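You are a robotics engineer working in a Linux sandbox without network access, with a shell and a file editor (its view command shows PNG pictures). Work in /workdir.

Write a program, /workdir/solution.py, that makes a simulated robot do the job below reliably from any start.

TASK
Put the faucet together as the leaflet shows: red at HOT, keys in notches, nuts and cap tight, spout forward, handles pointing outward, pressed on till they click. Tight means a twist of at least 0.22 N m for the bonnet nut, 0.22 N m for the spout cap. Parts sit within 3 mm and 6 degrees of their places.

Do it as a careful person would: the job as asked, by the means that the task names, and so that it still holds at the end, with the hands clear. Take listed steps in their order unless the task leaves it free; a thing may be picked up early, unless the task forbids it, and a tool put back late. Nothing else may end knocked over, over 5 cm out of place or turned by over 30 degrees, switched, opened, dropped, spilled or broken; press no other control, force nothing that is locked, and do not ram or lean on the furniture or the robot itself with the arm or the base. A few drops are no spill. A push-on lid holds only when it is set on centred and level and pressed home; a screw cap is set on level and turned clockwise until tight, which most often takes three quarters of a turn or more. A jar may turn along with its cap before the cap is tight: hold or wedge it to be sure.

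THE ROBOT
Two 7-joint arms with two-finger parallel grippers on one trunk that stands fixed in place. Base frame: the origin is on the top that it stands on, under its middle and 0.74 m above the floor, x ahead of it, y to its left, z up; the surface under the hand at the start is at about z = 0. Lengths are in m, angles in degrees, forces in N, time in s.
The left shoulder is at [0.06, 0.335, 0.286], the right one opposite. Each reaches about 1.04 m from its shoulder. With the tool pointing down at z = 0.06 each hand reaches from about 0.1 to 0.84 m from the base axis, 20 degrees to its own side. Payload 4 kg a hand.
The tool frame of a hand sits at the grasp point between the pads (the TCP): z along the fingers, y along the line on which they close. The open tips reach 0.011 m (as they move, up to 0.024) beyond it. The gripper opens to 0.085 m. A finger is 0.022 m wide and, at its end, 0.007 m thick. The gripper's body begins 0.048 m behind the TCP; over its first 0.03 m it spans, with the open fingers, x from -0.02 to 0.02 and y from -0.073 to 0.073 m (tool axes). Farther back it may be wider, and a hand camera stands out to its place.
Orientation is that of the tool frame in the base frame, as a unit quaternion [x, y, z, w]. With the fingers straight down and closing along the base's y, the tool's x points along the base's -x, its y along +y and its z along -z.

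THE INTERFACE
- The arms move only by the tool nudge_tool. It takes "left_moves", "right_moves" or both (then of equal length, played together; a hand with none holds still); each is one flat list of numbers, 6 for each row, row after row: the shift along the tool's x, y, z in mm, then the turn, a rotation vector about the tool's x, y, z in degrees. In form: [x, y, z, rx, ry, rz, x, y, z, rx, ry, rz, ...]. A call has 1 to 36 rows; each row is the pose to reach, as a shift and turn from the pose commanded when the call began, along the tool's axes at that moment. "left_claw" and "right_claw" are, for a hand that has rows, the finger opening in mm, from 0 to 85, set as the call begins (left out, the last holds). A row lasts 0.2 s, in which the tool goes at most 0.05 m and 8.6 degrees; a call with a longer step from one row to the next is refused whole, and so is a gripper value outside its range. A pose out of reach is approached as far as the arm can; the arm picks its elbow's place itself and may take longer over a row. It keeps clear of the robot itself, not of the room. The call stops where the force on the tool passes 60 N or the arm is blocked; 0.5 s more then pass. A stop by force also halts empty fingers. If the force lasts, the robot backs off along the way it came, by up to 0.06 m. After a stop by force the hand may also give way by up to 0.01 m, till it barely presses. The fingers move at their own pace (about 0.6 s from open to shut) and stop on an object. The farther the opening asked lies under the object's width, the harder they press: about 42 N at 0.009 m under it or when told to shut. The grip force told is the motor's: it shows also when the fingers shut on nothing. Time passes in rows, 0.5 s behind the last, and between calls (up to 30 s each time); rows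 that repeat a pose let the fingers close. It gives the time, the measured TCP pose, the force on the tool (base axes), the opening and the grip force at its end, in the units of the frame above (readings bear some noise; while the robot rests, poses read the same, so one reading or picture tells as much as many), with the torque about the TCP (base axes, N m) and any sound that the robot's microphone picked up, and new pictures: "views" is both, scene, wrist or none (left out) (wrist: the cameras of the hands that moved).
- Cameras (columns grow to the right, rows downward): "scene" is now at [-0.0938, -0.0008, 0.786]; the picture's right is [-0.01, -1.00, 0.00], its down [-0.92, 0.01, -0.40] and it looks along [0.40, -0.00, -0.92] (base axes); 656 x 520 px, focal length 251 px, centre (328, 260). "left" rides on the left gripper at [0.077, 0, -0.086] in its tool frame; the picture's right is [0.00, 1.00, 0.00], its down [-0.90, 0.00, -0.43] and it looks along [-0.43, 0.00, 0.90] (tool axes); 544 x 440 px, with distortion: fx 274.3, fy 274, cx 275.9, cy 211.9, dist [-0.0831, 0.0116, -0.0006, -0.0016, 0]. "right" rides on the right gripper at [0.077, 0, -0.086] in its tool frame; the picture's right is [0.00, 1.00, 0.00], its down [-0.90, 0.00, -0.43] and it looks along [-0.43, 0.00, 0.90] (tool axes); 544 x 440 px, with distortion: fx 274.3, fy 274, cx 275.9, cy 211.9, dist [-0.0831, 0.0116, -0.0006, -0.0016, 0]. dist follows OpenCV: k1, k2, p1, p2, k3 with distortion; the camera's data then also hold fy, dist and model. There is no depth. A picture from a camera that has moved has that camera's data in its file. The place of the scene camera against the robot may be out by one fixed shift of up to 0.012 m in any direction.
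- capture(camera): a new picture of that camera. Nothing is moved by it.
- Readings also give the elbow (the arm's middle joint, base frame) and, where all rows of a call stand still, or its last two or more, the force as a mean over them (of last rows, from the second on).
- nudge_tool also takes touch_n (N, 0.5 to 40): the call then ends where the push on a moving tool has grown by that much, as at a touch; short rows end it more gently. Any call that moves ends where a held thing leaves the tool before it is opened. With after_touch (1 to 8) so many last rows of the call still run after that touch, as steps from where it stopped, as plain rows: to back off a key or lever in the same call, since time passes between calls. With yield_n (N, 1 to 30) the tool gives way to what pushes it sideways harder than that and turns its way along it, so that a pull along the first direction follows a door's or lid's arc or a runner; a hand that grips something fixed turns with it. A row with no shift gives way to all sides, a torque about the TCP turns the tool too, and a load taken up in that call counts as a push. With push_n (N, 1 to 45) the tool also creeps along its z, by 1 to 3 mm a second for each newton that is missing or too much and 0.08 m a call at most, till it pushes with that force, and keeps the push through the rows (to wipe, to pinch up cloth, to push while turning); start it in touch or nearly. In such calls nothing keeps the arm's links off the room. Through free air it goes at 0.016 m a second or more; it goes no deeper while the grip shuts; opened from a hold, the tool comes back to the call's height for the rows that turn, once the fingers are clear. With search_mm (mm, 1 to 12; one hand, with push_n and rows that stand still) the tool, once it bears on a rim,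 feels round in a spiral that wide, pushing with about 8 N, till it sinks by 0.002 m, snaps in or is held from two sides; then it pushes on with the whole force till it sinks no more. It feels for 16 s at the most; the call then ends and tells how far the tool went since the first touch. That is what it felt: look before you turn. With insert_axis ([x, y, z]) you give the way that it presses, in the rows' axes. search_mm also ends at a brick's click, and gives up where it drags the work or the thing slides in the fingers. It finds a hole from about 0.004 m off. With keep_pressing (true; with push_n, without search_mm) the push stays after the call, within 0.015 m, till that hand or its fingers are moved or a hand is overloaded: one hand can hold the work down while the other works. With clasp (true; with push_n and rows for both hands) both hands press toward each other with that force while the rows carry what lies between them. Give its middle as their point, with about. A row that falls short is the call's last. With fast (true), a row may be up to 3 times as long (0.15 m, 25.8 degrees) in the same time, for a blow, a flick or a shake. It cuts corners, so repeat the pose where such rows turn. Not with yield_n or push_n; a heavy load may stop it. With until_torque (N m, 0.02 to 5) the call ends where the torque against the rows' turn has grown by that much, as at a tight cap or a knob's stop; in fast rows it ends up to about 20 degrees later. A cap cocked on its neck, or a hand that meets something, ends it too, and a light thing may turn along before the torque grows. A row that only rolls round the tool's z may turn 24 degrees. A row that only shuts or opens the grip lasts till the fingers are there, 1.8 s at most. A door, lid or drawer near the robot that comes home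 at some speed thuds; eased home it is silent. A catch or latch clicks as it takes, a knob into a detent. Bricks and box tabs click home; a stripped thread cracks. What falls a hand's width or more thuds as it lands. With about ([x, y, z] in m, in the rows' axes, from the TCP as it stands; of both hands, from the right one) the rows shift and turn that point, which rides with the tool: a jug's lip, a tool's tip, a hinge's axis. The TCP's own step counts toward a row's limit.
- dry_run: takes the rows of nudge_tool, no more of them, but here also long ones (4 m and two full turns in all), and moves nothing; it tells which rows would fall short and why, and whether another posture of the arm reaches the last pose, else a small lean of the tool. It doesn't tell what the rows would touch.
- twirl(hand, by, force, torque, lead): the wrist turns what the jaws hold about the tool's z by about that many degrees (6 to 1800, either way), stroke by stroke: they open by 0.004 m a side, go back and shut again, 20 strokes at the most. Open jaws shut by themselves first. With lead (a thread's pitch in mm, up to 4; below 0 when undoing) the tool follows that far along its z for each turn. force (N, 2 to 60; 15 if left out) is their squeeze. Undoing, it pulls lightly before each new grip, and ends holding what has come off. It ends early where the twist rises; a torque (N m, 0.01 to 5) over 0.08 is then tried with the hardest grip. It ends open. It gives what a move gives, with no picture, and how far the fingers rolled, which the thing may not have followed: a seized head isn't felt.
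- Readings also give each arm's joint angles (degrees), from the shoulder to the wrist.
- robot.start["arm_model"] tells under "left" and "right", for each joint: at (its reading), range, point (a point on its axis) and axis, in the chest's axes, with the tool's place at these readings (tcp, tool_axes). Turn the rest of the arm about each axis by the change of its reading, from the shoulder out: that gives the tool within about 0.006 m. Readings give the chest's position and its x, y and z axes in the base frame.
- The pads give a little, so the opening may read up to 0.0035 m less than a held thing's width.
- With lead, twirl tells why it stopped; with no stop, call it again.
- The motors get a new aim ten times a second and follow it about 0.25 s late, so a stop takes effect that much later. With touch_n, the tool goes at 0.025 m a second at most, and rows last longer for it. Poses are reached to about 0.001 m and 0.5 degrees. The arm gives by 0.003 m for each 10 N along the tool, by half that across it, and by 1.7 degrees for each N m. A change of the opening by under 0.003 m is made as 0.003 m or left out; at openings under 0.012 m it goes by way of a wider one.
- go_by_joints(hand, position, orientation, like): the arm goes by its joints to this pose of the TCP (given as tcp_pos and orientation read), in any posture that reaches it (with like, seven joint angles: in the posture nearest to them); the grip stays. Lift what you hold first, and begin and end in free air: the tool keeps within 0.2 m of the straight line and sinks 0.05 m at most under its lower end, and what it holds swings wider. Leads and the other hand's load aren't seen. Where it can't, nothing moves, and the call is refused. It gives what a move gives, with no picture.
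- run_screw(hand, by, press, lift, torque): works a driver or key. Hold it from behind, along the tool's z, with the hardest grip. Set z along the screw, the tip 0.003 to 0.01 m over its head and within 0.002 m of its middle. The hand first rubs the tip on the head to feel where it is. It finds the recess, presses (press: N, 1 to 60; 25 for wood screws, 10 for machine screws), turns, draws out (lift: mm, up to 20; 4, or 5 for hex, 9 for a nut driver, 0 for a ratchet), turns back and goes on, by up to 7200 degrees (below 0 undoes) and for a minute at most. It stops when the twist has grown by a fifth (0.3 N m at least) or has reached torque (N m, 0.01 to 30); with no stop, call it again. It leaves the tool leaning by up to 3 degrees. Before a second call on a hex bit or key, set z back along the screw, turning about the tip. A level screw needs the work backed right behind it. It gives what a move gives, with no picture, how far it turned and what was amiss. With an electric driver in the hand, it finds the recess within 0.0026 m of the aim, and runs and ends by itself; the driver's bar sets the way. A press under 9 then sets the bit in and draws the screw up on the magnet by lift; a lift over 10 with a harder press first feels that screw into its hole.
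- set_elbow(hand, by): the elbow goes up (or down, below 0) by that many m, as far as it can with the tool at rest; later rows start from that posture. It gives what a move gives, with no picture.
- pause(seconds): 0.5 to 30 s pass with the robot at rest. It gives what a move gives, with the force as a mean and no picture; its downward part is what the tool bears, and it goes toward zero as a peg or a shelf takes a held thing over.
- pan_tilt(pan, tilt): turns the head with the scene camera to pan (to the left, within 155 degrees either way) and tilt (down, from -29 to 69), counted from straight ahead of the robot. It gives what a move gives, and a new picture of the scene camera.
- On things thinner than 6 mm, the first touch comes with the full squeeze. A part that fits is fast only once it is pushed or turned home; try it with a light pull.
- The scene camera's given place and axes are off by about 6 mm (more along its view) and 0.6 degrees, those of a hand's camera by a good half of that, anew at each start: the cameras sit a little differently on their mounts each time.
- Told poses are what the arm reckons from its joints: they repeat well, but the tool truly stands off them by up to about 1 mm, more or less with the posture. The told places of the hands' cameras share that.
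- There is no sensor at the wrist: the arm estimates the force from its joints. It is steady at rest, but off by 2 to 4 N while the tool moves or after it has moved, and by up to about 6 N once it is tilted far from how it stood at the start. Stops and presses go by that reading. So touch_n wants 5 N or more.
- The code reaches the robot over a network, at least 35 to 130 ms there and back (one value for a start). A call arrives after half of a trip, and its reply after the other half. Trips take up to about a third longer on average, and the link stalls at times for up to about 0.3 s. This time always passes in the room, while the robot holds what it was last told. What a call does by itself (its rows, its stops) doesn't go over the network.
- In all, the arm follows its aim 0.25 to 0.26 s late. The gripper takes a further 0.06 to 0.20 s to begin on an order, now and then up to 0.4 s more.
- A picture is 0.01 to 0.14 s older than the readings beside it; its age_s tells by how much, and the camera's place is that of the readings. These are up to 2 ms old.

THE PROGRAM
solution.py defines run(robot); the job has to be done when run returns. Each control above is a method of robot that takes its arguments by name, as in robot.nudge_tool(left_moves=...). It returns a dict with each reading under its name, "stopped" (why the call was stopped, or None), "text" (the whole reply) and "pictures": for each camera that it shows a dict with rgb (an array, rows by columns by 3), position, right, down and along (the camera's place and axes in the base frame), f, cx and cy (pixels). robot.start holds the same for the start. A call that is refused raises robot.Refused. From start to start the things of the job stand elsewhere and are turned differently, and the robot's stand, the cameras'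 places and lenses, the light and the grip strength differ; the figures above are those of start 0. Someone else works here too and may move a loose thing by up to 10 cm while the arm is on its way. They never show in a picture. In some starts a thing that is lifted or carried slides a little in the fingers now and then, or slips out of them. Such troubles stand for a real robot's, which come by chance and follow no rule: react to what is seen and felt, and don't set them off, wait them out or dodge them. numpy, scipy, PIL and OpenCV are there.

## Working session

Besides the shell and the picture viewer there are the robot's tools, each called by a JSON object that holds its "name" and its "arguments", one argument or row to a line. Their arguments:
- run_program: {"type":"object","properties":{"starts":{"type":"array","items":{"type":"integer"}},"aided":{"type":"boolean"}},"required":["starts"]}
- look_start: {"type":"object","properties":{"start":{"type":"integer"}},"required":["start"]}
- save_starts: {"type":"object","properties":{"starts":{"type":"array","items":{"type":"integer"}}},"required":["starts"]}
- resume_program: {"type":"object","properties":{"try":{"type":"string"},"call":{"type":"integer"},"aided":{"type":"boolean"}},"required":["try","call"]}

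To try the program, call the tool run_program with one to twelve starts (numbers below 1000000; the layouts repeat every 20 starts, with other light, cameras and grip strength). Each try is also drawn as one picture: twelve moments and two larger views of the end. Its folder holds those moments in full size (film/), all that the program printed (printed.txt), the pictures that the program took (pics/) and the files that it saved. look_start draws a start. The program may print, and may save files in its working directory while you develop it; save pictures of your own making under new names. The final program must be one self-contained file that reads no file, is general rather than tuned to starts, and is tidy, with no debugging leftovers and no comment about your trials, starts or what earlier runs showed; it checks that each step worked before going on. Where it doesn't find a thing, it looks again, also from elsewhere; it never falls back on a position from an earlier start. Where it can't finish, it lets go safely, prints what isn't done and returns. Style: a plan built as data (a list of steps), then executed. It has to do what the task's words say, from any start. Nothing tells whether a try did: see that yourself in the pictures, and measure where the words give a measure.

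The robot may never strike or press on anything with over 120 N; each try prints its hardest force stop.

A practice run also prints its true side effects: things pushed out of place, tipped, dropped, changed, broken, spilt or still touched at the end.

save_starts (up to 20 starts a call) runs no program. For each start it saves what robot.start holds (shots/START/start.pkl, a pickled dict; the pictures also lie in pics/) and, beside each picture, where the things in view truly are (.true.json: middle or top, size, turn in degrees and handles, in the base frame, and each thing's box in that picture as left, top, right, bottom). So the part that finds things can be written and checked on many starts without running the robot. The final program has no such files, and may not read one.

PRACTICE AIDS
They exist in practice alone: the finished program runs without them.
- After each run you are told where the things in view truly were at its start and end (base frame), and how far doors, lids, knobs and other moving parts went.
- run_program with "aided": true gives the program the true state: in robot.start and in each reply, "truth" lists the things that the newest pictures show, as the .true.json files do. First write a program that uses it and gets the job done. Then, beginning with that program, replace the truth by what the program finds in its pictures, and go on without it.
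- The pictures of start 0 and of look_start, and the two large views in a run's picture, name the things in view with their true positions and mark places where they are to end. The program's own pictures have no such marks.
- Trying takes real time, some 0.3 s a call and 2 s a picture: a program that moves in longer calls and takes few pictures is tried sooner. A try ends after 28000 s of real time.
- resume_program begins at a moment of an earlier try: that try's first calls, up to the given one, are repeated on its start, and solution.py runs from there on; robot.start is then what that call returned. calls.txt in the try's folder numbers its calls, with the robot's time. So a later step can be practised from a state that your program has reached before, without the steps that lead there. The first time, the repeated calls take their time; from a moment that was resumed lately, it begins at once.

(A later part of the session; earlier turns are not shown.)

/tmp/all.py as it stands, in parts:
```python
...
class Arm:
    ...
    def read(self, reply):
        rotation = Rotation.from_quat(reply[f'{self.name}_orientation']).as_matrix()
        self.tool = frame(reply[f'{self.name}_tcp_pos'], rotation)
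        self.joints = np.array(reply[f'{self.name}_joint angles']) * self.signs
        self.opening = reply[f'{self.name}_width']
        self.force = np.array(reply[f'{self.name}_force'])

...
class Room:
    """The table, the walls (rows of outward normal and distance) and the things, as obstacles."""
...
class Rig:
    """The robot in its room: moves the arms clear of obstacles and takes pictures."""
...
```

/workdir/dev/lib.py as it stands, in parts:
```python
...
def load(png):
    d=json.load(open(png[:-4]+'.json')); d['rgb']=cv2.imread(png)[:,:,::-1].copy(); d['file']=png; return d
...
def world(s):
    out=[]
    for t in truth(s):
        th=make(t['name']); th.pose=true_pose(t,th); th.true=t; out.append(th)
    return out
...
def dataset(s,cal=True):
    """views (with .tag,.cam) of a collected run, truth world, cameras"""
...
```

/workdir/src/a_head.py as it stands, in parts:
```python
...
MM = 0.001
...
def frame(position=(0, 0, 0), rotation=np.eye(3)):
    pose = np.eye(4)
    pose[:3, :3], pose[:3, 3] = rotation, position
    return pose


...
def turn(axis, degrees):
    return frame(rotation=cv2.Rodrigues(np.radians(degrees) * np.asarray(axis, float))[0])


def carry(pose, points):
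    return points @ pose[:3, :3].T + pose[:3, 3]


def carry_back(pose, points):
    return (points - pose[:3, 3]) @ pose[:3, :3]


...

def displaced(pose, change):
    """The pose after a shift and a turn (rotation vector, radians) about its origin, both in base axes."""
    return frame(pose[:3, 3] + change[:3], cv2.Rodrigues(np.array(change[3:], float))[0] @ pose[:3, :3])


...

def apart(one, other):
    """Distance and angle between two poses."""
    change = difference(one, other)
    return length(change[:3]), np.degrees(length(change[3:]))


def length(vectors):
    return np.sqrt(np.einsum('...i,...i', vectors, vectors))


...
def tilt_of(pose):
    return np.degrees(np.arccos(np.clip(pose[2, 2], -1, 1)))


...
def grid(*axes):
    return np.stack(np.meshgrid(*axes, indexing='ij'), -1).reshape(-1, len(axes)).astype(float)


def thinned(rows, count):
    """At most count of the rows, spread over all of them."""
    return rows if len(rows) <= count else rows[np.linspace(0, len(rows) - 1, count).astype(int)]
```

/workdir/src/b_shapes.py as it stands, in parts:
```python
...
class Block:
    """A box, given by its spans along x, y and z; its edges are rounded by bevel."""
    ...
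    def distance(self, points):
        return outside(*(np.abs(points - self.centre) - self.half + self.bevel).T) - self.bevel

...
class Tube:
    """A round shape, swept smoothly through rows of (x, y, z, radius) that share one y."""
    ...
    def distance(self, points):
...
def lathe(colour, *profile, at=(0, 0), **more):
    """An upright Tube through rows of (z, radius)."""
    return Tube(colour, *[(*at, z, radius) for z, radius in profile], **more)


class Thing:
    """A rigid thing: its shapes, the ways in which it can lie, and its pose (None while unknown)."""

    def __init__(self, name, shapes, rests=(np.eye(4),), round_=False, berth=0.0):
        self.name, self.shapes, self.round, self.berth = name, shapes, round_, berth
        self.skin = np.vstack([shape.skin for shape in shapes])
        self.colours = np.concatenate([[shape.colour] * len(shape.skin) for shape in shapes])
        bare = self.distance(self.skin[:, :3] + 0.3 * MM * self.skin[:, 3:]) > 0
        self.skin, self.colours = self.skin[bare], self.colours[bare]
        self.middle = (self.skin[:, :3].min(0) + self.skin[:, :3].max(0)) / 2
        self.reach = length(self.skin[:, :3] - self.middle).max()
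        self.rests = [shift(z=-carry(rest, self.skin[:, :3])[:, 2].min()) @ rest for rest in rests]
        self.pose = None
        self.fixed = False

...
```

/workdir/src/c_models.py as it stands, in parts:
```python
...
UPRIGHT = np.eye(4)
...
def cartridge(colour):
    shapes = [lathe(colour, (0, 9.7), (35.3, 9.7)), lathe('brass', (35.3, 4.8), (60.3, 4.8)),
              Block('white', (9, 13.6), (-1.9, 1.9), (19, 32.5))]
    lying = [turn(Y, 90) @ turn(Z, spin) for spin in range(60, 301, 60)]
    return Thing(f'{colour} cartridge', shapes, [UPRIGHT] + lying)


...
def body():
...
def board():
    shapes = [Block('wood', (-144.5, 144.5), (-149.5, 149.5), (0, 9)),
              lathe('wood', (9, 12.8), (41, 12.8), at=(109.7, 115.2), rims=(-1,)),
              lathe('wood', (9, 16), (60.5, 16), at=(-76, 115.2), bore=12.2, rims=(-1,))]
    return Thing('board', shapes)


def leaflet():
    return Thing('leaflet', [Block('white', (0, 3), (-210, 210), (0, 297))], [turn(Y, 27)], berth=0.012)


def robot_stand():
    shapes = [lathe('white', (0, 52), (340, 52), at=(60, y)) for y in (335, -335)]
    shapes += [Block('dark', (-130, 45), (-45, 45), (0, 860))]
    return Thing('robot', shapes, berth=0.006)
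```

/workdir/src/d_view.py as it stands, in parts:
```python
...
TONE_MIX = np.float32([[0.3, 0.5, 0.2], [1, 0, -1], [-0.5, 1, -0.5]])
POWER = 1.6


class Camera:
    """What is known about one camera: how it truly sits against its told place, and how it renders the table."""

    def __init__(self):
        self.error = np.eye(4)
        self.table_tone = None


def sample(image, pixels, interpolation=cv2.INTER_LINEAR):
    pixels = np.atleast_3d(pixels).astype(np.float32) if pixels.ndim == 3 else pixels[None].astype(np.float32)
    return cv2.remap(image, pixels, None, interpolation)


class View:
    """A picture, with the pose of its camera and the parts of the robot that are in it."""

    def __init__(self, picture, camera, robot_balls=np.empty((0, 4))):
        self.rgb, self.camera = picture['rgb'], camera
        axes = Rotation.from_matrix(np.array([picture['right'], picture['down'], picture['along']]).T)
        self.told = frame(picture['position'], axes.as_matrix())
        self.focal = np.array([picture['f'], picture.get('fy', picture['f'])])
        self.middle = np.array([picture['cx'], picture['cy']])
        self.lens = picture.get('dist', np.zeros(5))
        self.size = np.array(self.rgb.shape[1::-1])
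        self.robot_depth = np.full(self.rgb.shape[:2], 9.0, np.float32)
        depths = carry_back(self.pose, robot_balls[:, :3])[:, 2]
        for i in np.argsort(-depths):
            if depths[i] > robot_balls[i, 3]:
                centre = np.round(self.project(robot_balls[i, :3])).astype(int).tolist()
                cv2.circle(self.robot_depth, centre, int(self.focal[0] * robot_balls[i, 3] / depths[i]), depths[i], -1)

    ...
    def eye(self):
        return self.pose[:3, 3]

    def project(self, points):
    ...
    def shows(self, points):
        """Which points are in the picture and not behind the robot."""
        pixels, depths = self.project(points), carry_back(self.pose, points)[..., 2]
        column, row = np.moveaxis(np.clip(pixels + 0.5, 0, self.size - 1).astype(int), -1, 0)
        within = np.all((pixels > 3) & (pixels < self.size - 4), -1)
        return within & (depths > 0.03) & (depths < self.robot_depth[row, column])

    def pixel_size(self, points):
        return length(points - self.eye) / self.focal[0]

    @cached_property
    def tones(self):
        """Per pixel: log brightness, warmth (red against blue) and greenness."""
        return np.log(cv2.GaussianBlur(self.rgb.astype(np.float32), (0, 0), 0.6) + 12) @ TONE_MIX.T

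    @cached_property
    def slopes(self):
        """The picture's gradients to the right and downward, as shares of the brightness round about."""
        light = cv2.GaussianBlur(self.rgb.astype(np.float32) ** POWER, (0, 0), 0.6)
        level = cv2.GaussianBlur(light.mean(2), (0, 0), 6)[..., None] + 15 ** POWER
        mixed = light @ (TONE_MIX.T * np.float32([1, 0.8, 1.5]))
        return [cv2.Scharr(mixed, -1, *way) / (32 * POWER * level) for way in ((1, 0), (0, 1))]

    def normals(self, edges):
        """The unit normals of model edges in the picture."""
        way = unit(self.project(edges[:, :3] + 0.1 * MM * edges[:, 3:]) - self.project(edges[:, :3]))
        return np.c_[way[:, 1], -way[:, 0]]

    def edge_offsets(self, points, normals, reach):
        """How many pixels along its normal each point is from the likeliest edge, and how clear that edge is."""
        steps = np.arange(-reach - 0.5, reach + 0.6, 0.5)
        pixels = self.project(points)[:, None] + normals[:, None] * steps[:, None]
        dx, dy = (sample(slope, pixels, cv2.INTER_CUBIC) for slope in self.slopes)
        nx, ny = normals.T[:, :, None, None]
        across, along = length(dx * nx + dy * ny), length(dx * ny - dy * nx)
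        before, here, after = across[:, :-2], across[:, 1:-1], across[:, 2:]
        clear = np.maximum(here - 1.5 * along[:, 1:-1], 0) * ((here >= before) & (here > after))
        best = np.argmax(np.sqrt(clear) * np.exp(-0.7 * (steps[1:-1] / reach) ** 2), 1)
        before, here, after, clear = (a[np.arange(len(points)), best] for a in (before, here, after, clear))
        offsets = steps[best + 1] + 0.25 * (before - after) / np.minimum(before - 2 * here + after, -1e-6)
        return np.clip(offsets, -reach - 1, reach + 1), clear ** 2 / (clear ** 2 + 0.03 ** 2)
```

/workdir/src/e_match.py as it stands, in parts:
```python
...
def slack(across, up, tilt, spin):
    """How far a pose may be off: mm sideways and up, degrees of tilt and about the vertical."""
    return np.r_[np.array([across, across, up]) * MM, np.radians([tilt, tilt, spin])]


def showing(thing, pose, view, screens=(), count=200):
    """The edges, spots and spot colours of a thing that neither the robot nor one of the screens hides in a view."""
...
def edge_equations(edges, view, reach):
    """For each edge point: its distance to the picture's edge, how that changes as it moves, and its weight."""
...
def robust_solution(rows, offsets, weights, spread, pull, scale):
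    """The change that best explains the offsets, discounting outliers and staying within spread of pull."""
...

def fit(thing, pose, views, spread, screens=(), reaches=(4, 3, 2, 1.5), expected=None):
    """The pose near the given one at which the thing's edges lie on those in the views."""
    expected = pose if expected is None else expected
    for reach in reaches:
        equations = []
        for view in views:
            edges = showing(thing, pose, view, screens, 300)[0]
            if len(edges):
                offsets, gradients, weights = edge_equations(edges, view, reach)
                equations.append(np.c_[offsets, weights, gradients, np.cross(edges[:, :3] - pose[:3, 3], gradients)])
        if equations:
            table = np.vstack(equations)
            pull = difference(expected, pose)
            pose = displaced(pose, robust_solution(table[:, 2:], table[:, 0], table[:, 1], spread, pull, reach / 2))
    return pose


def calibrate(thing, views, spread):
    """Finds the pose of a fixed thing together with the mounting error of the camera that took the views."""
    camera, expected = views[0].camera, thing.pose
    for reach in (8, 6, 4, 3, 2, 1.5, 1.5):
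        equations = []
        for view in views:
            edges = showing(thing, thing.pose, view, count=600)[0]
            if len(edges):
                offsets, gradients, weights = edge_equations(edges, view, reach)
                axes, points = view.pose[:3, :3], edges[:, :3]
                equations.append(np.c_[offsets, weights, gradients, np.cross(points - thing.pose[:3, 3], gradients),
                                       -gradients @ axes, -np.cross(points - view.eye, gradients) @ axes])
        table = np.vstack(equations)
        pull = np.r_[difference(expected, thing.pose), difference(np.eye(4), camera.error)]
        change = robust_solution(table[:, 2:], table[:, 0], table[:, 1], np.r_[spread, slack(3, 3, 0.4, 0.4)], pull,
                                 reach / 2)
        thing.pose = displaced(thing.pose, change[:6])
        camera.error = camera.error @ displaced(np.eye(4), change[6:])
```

View /tmp/a.png

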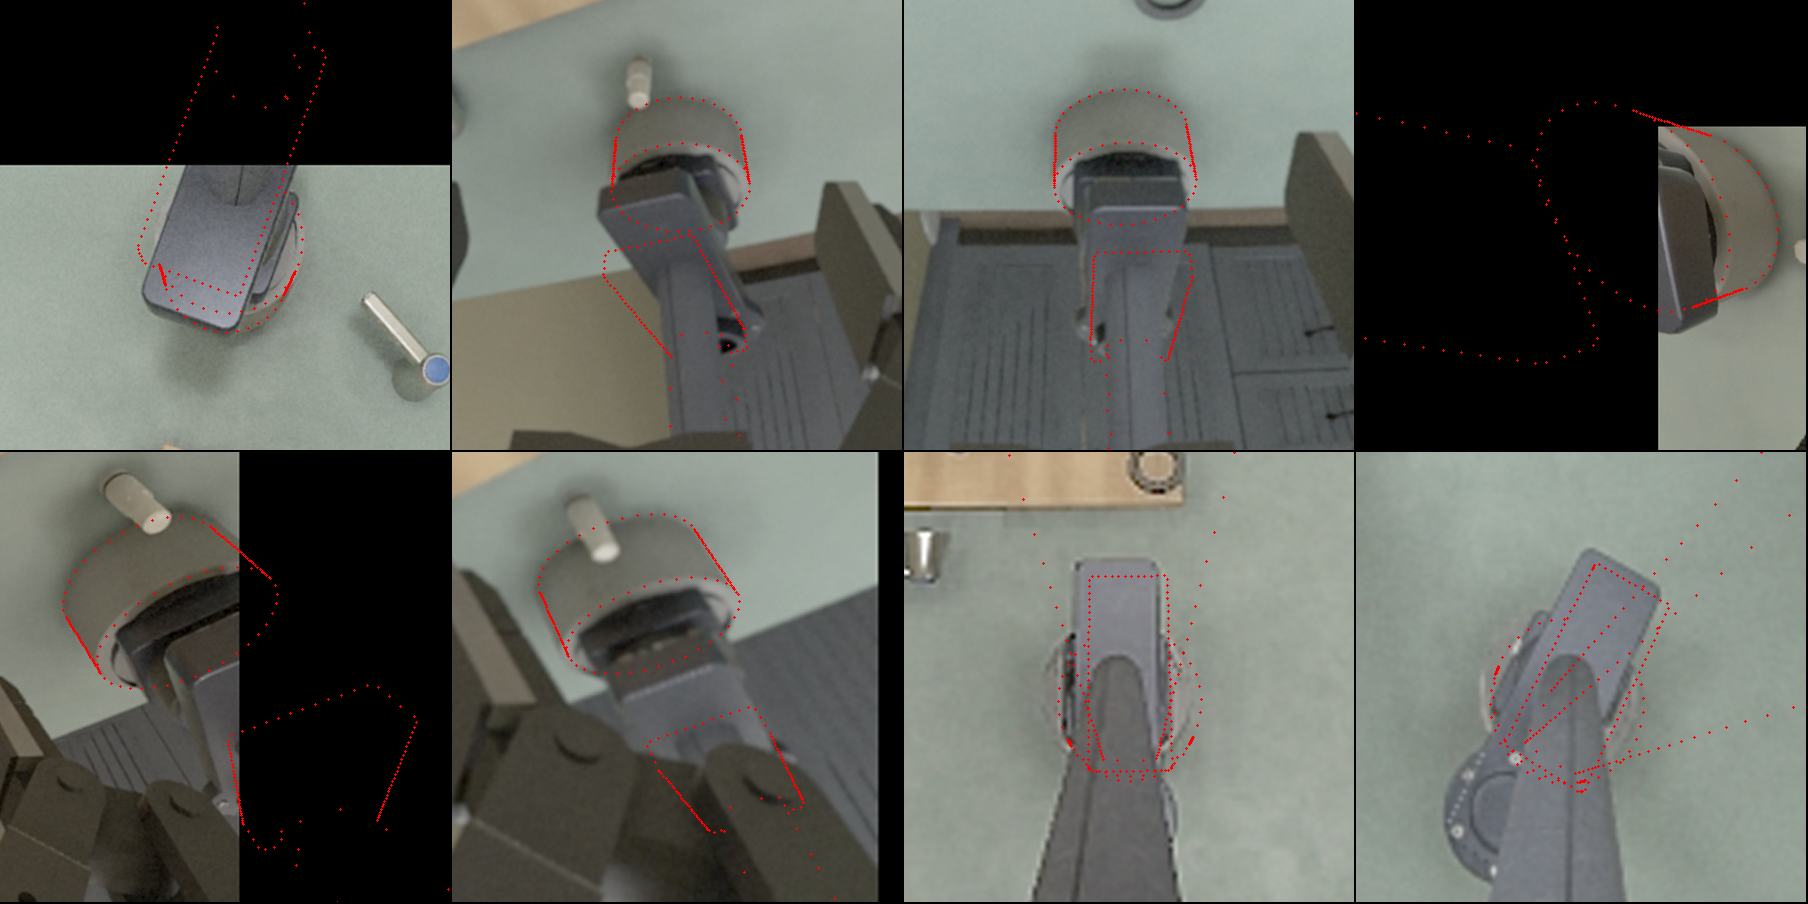

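```bash
cd /workdir
python3 - <<'E'
s=open('src/c_models.py').read()
a=s.index('def robot_stand')
s=s[:a]+'''def robot_stand():
    shapes = [lathe('white', (0, 50), (340, 54), at=(60, y)) for y in (335, -335)]
    shapes += [lathe('dark', (0, 49), (50, 49)), Block('dark', (-50, 73), (-34, 34), (50, 92)),
               Tube('dark', (0, 0, 60, 24), (-160, 0, 760, 28)), Block('dark', (-210, -50), (-80, 80), (720, 880))]
    return Thing('robot', shapes, berth=0.004)

'''
s=s.replace('''    lying = [turn(Y, 90) @ turn(Z, spin) for spin in range(60, 301, 60)]
    return Thing(f'{colour} cartridge', shapes, [UPRIGHT] + lying)''','''    return Thing(f'{colour} cartridge', shapes, [UPRIGHT, turn(Y, -90)], key=Thing('key', shapes[2:]))''')
open('src/c_models.py','w').write(s)
s=open('src/b_shapes.py').read()
s=s.replace("round_=False, berth=0.0):\n        self.name, self.shapes, self.round, self.berth = name, shapes, round_, berth","round_=False, key=None, berth=0.0):\n        self.name, self.shapes, self.round, self.key, self.berth = name, shapes, round_, key, berth")
open('src/b_shapes.py','w').write(s)
s=open('src/d_view.py').read()
s=s.replace('''POWER = 1.6
''','''POWER = 1.6
COLOURS = {  # middle and spread of brightness, warmth and greenness, counted from the table's
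    'table': ((-0.1, 0, 0), (0.5, 0.04, 0.016)),
    'wood': ((0.05, 0.58, -0.02), (0.45, 0.12, 0.028)),
    'brown': ((-0.35, 0.62, -0.06), (0.3, 0.14, 0.04)),
    'brass': ((-0.3, 1.15, 0.21), (0.7, 0.35, 0.09)),
    'red': ((-0.6, 1.0, -0.42), (0.6, 0.32, 0.12)),
    'blue': ((-0.6, -0.62, -0.15), (0.6, 0.26, 0.07)),
    'white': ((0.4, 0.14, -0.07), (0.45, 0.1, 0.026)),
    'chrome': ((0.35, 0.16, -0.06), (0.5, 0.09, 0.025)),
    'dark': ((-0.75, 0.03, -0.075), (0.3, 0.08, 0.028)),
}
''')
s=s.replace("self.table_tone = None","self.table_tone = np.float32([4.7, 0.03, 0.09])")
a=s.index("def sample("); b=s.index("class View")
s=s[:a]+'''def sample(image, pixels, interpolation=cv2.INTER_LINEAR):
    """The image's values at a table of pixel positions."""
    return cv2.remap(image, pixels.astype(np.float32), None, interpolation)


'''+s[b:]
a=s.index("    @cached_property\n    def tones"); b=s.index("    @cached_property\n    def slopes")
s=s[:a]+'''    @cached_property
    def tones(self):
        """Per pixel: log brightness, warmth (red against blue) and greenness, counted from the table's."""
        tones = np.log(cv2.GaussianBlur(self.rgb.astype(np.float32), (0, 0), 0.8) + 12) @ TONE_MIX.T
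        bright, warm, green = tones[::3, ::3].reshape(-1, 3).T
        table = (bright > 4.1) & (np.abs(warm) < 0.2) & (green > 0.05)
        if table.mean() > 0.02:
            self.camera.table_tone = np.median([bright[table], warm[table], green[table]], 1)
        return tones - self.camera.table_tone

    def likeness(self, colour):
        """Per pixel, from 0 to 1: how well it matches one of COLOURS."""
        if colour not in self.likenesses:
            middle, spread = np.float32(COLOURS[colour])
            near = 1 / (1 + (length((self.tones - middle) / spread) / 2) ** 4)
            self.likenesses[colour] = near if colour == 'table' else near * (1 - self.likeness('table'))
        return self.likenesses[colour]

    @cached_property
    def lines(self):
        """Per pixel: the direction of an edge there, as a vector at twice its angle; sharp, blurred and more so."""
        dx, dy = self.slopes
        xx, yy, xy = (cv2.GaussianBlur((a * b).sum(2), (0, 0), 0.6) for a, b in ((dx, dx), (dy, dy), (dx, dy)))
        floor = 0.018 ** 2 + 2 * np.median(xx + yy)
        field = np.stack([xx - yy, 2 * xy], -1) / (xx + yy + floor)[..., None]
        return [field] + [cv2.GaussianBlur(field, (0, 0), blur) for blur in (1.5, 3.5)]

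'''+s[b:]
s=s.replace("        self.size = np","        self.likenesses = {}\n        self.size = np")
open('src/d_view.py','w').write(s)
s=open('src/a_head.py').read()
a=s.index("def displaced("); b=s.index("def apart")
s=s[:a]+'''def displaced(pose, change, pivot=np.zeros(3)):
    """The pose after a shift and a turn (rotation vector, radians) in base axes, about a point of its own."""
    rotation = cv2.Rodrigues(np.array(change[3:], float))[0] @ pose[:3, :3]
    return frame(carry(pose, pivot) + change[:3] - rotation @ pivot, rotation)


def difference(pose, origin, pivot=np.zeros(3)):
    """The change that displaces origin to pose."""
    turned = Rotation.from_matrix(pose[:3, :3] @ origin[:3, :3].T)
    return np.r_[carry(pose, pivot) - carry(origin, pivot), turned.as_rotvec()]


'''+s[b:]
open('src/a_head.py','w').write(s)
s=open('src/e_match.py').read()
a=s.index("def fit("); b=s.index("def calibrate")
s=s[:a]+'''def fit(thing, pose, views, spread, screens=(), reaches=(4, 3, 2, 1.5), expected=None, pivot=None):
    """The pose near the given one at which the thing's edges lie on those in the views."""
    expected, pivot = pose if expected is None else expected, thing.middle if pivot is None else pivot
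    for reach in reaches:
        equations = [np.empty((0, 8))]
        for view in views:
            edges = showing(thing, pose, view, screens, 300)[0]
            if len(edges):
                offsets, gradients, weights = edge_equations(edges, view, reach)
                levers = edges[:, :3] - carry(pose, pivot)
                equations.append(np.c_[offsets, weights, gradients, np.cross(levers, gradients)])
        table, pull = np.vstack(equations), difference(expected, pose, pivot)
        pose = displaced(pose, robust_solution(table[:, 2:], table[:, 0], table[:, 1], spread, pull, reach / 2), pivot)
    return pose


'''+s[b:]+'''
def agreement(thing, pose, views, screens=(), changes=np.zeros((1, 6)), blur=0):
    """How well the views agree with the thing at each change of a pose (0 to 1), and how many pixels say so."""
    centre, turns = carry(pose, thing.middle), Rotation.from_rotvec(changes[:, 3:]).as_matrix()
    total, amount = np.zeros(len(changes)), 0
    for view in views:
        edges, spots, colours = showing(thing, pose, view, screens, 110)
        if len(edges) < 6:
            continue
        points = np.vstack([edges[:, :3], spots])
        pixels = view.project((points - centre) @ turns.transpose(0, 2, 1) + centre + changes[:, None, :3])
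        nx, ny = view.normals(edges).T
        along = sample(view.lines[blur], pixels[:, :len(edges)]) * np.c_[nx * nx - ny * ny, 2 * nx * ny]
        score = along.sum(2).mean(1)
        if len(spots):
            score = 0.6 * score + 0.4 * np.mean([
                sample(view.likeness(colour), pixels[:, len(edges):][:, colours == colour]).mean(1)
                for colour in set(colours)], 0)
        covered = len(np.unique(np.round(view.project(edges[:, :3]) / 2), axis=0))
        total, amount = total + covered * score, amount + covered
    return total / max(amount, 1), amount


def polish(thing, pose, views, spread, screens=(), blurs=(2, 2, 1, 1, 0)):
    """Climbs from a rough pose to a nearby one that agrees better with the views."""
    random = np.random.default_rng(0)
    for blur in blurs:
        changes = random.normal(size=(160, 6)) * spread
        changes[0] = 0
        scores = agreement(thing, pose, views, screens, changes, blur)[0]
        best = changes[np.argsort(-scores)[:10]]
        pose, spread = displaced(pose, best.mean(0), thing.middle), 0.3 * spread + 0.8 * best.std(0)
    return pose


def find_key(thing, pose, views):
    """The pose, turned about the thing's axis, that puts its key where the views show it, and how sure that is."""
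    stand_in = Thing('', thing.shapes[:-1])
    stand_in.pose = pose
    options = [pose @ turn(Z, spin) for spin in range(0, 360, 8)]
    evidence = [(score[0] - 0.35) * amount
                for score, amount in (agreement(thing.key, option, views, [stand_in]) for option in options)]
    return options[np.argmax(evidence)], max(evidence)


def best_views(point, views, count=3):
    return sorted((view for view in views if view.shows(point)), key=lambda view: view.pixel_size(point))[:count]


def likely_poses(thing, views, area, ground, known, count):
    """Poses at rest within an area (low and high corner) at which the views show the thing's colours."""
    def layer(colour, level):
        if (colour, level) not in layers:
            points = cells + np.outer(floor.ravel() + level * 2 * pitch, Z)
            total, weight = 0, 0.1 * (0.004 ** -2)
            for view, free in zip(views, unclaimed):
                pixels = view.project(points).reshape(*floor.shape, 2)
                trust = sample(free, pixels) * (view.shows(points) / view.pixel_size(points) ** 2).reshape(floor.shape)
                total, weight = total + trust * sample(view.likeness(colour), pixels), weight + trust
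            layers[colour, level] = np.pad((total / weight).astype(np.float32), margin)
        return layers[colour, level]

    def mean_over(points, colour, centre):
        places = np.round(np.c_[(points - centre)[:, :2] / pitch + margin, points[:, 2] / (2 * pitch)]).astype(int)
        return np.mean([layer(colour, k)[i:i + floor.shape[0], j:j + floor.shape[1]] for i, j, k in places], 0)

    pitch = np.clip(thing.reach / 18, 3 * MM, 10 * MM)
    axes = [np.arange(low, high, pitch) for low, high in zip(*area)]
    cells, margin, layers = grid(*axes, [0]), int(thing.reach / pitch) + 10, {}
    floor = ground(cells).reshape(len(axes[0]), len(axes[1]))
    unclaimed = [view.beside(known) for view in views]
    found = []
    for rest in thing.rests:
        points, normals = carry(rest, thing.skin[:, :3]), thing.skin[:, 3:] @ rest[:3, :3].T
        telling = normals[:, 2] > np.where(thing.colours == 'chrome', 0.85, -0.3)
        groups = {colour: thinned((points - MM * normals)[telling & (thing.colours == colour)], 16)
                  for colour in set(thing.colours[telling])}
        main = max(groups, key=lambda colour: np.sum(thing.colours == colour))
        around = points + normals * (1, 1, 0) * 3 * pitch
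        halo = thinned(around[(thing.colours == main) & (thing.distance(carry_back(rest, around)) > 2.5 * pitch)], 24)
        symmetric = (thing.round or thing.key) and tilt_of(rest) < 1
        for yaw in [0] if symmetric else np.arange(0, 360, np.degrees(2.5 * pitch / thing.reach)):
            spin = turn(Z, yaw)
            centre = carry(spin @ rest, thing.middle) * (1, 1, 0)
            scores = np.mean([mean_over(carry(spin, spots), colour, centre) for colour, spots in groups.items()], 0)
            scores -= 0.7 * mean_over(carry(spin, halo), main, centre)
            peaks = np.flatnonzero(scores == cv2.dilate(scores, np.ones((9, 9))))
            for peak in peaks[np.argsort(-scores.flat[peaks])[:count]]:
                found.append((scores.flat[peak], frame(cells[peak] - centre + floor.flat[peak] * Z) @ spin @ rest))
    chosen = []
    for score, pose in sorted(found, key=lambda each: -each[0]):
        gaps = [difference(pose, other, thing.middle) for other in chosen]
        if score > 0.05 and all(length(gap[:3]) > 4 * pitch or length(gap[3:]) > 0.9 for gap in gaps):
            chosen.append(pose)
        if len(chosen) == count:
            break
    return chosen

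'''
open('src/e_match.py','w').write(s)
s=open('src/d_view.py').read()
s=s.replace('''    def pixel_size(''','''    def beside(self, things):
        """Per pixel: 1 where none of the things is."""
        free = np.ones(self.rgb.shape[:2], np.float32)
        for thing, shape in ((thing, shape) for thing in things for shape in thing.shapes):
            points = carry(thing.pose, np.vstack([shape.edges, thinned(shape.skin, 300)])[:, :3])
            local = carry_back(self.pose, points)
            ahead = local[:, 2] > 0.65 * length(local[:, :2])
            if ahead.any():
                cv2.fillConvexPoly(free, cv2.convexHull(np.round(self.project(points[ahead])).astype(np.int32)), 0)
        return cv2.erode(free, np.ones((3, 3)))

    def pixel_size(''')
open('src/d_view.py','w').write(s)
E
cat > /tmp/t8.py <<'E'
import sys; sys.path.insert(0,'/workdir/dev')
from lib import *
class Fake:
    def __init__(s,n): s.start=pickle.load(open(f'/workdir/shots/{n}/start.pkl','rb'))
st=robot_stand(); st.pose=np.eye(4); flat=lambda p:np.zeros(len(p))
for s in range(20):
    W=world(s); r=Rig(Fake(s),Room(W)); V=[r.view(r.robot.start['pictures']['scene'])]; known=[st]; out=[]; t0=time.time()
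    for t in (body(),leaflet(),board()):
        C=likely_poses(t,V,((-.2,-.9),(1,.9)),flat,known,5); R=[]
        for p in C:
            p=polish(t,p,V,slack(8,0,0,4)); R.append((agreement(t,p,V)[0][0],p))
        i=np.argmax([x[0] for x in R]); t.pose=R[i][1]; known.append(t); tr=[x for x in W if x.name==t.name]
        d=difference(t.pose,tr[0].pose,t.middle)*[1000,1000,1,1,1,57.3] if tr else np.zeros(6)
        out.append(f"{t.name[:6]} #{i} {np.array(sorted([x[0] for x in R])[::-1][:3])} {d[[0,1,5]].round()}")
    print(s,*out,round(time.time()-t0,1))
E
python3 /tmp/t8.py
```

```text
Traceback (most recent call last):
  File "/tmp/t8.py", line 12, in <module>
    i=np.argmax([x[0] for x in R]); t.pose=R[i][1]; known.append(t); tr=[x for x in W if x.name==t.name]
ValueError: attempt to get argmax of an empty sequence
```

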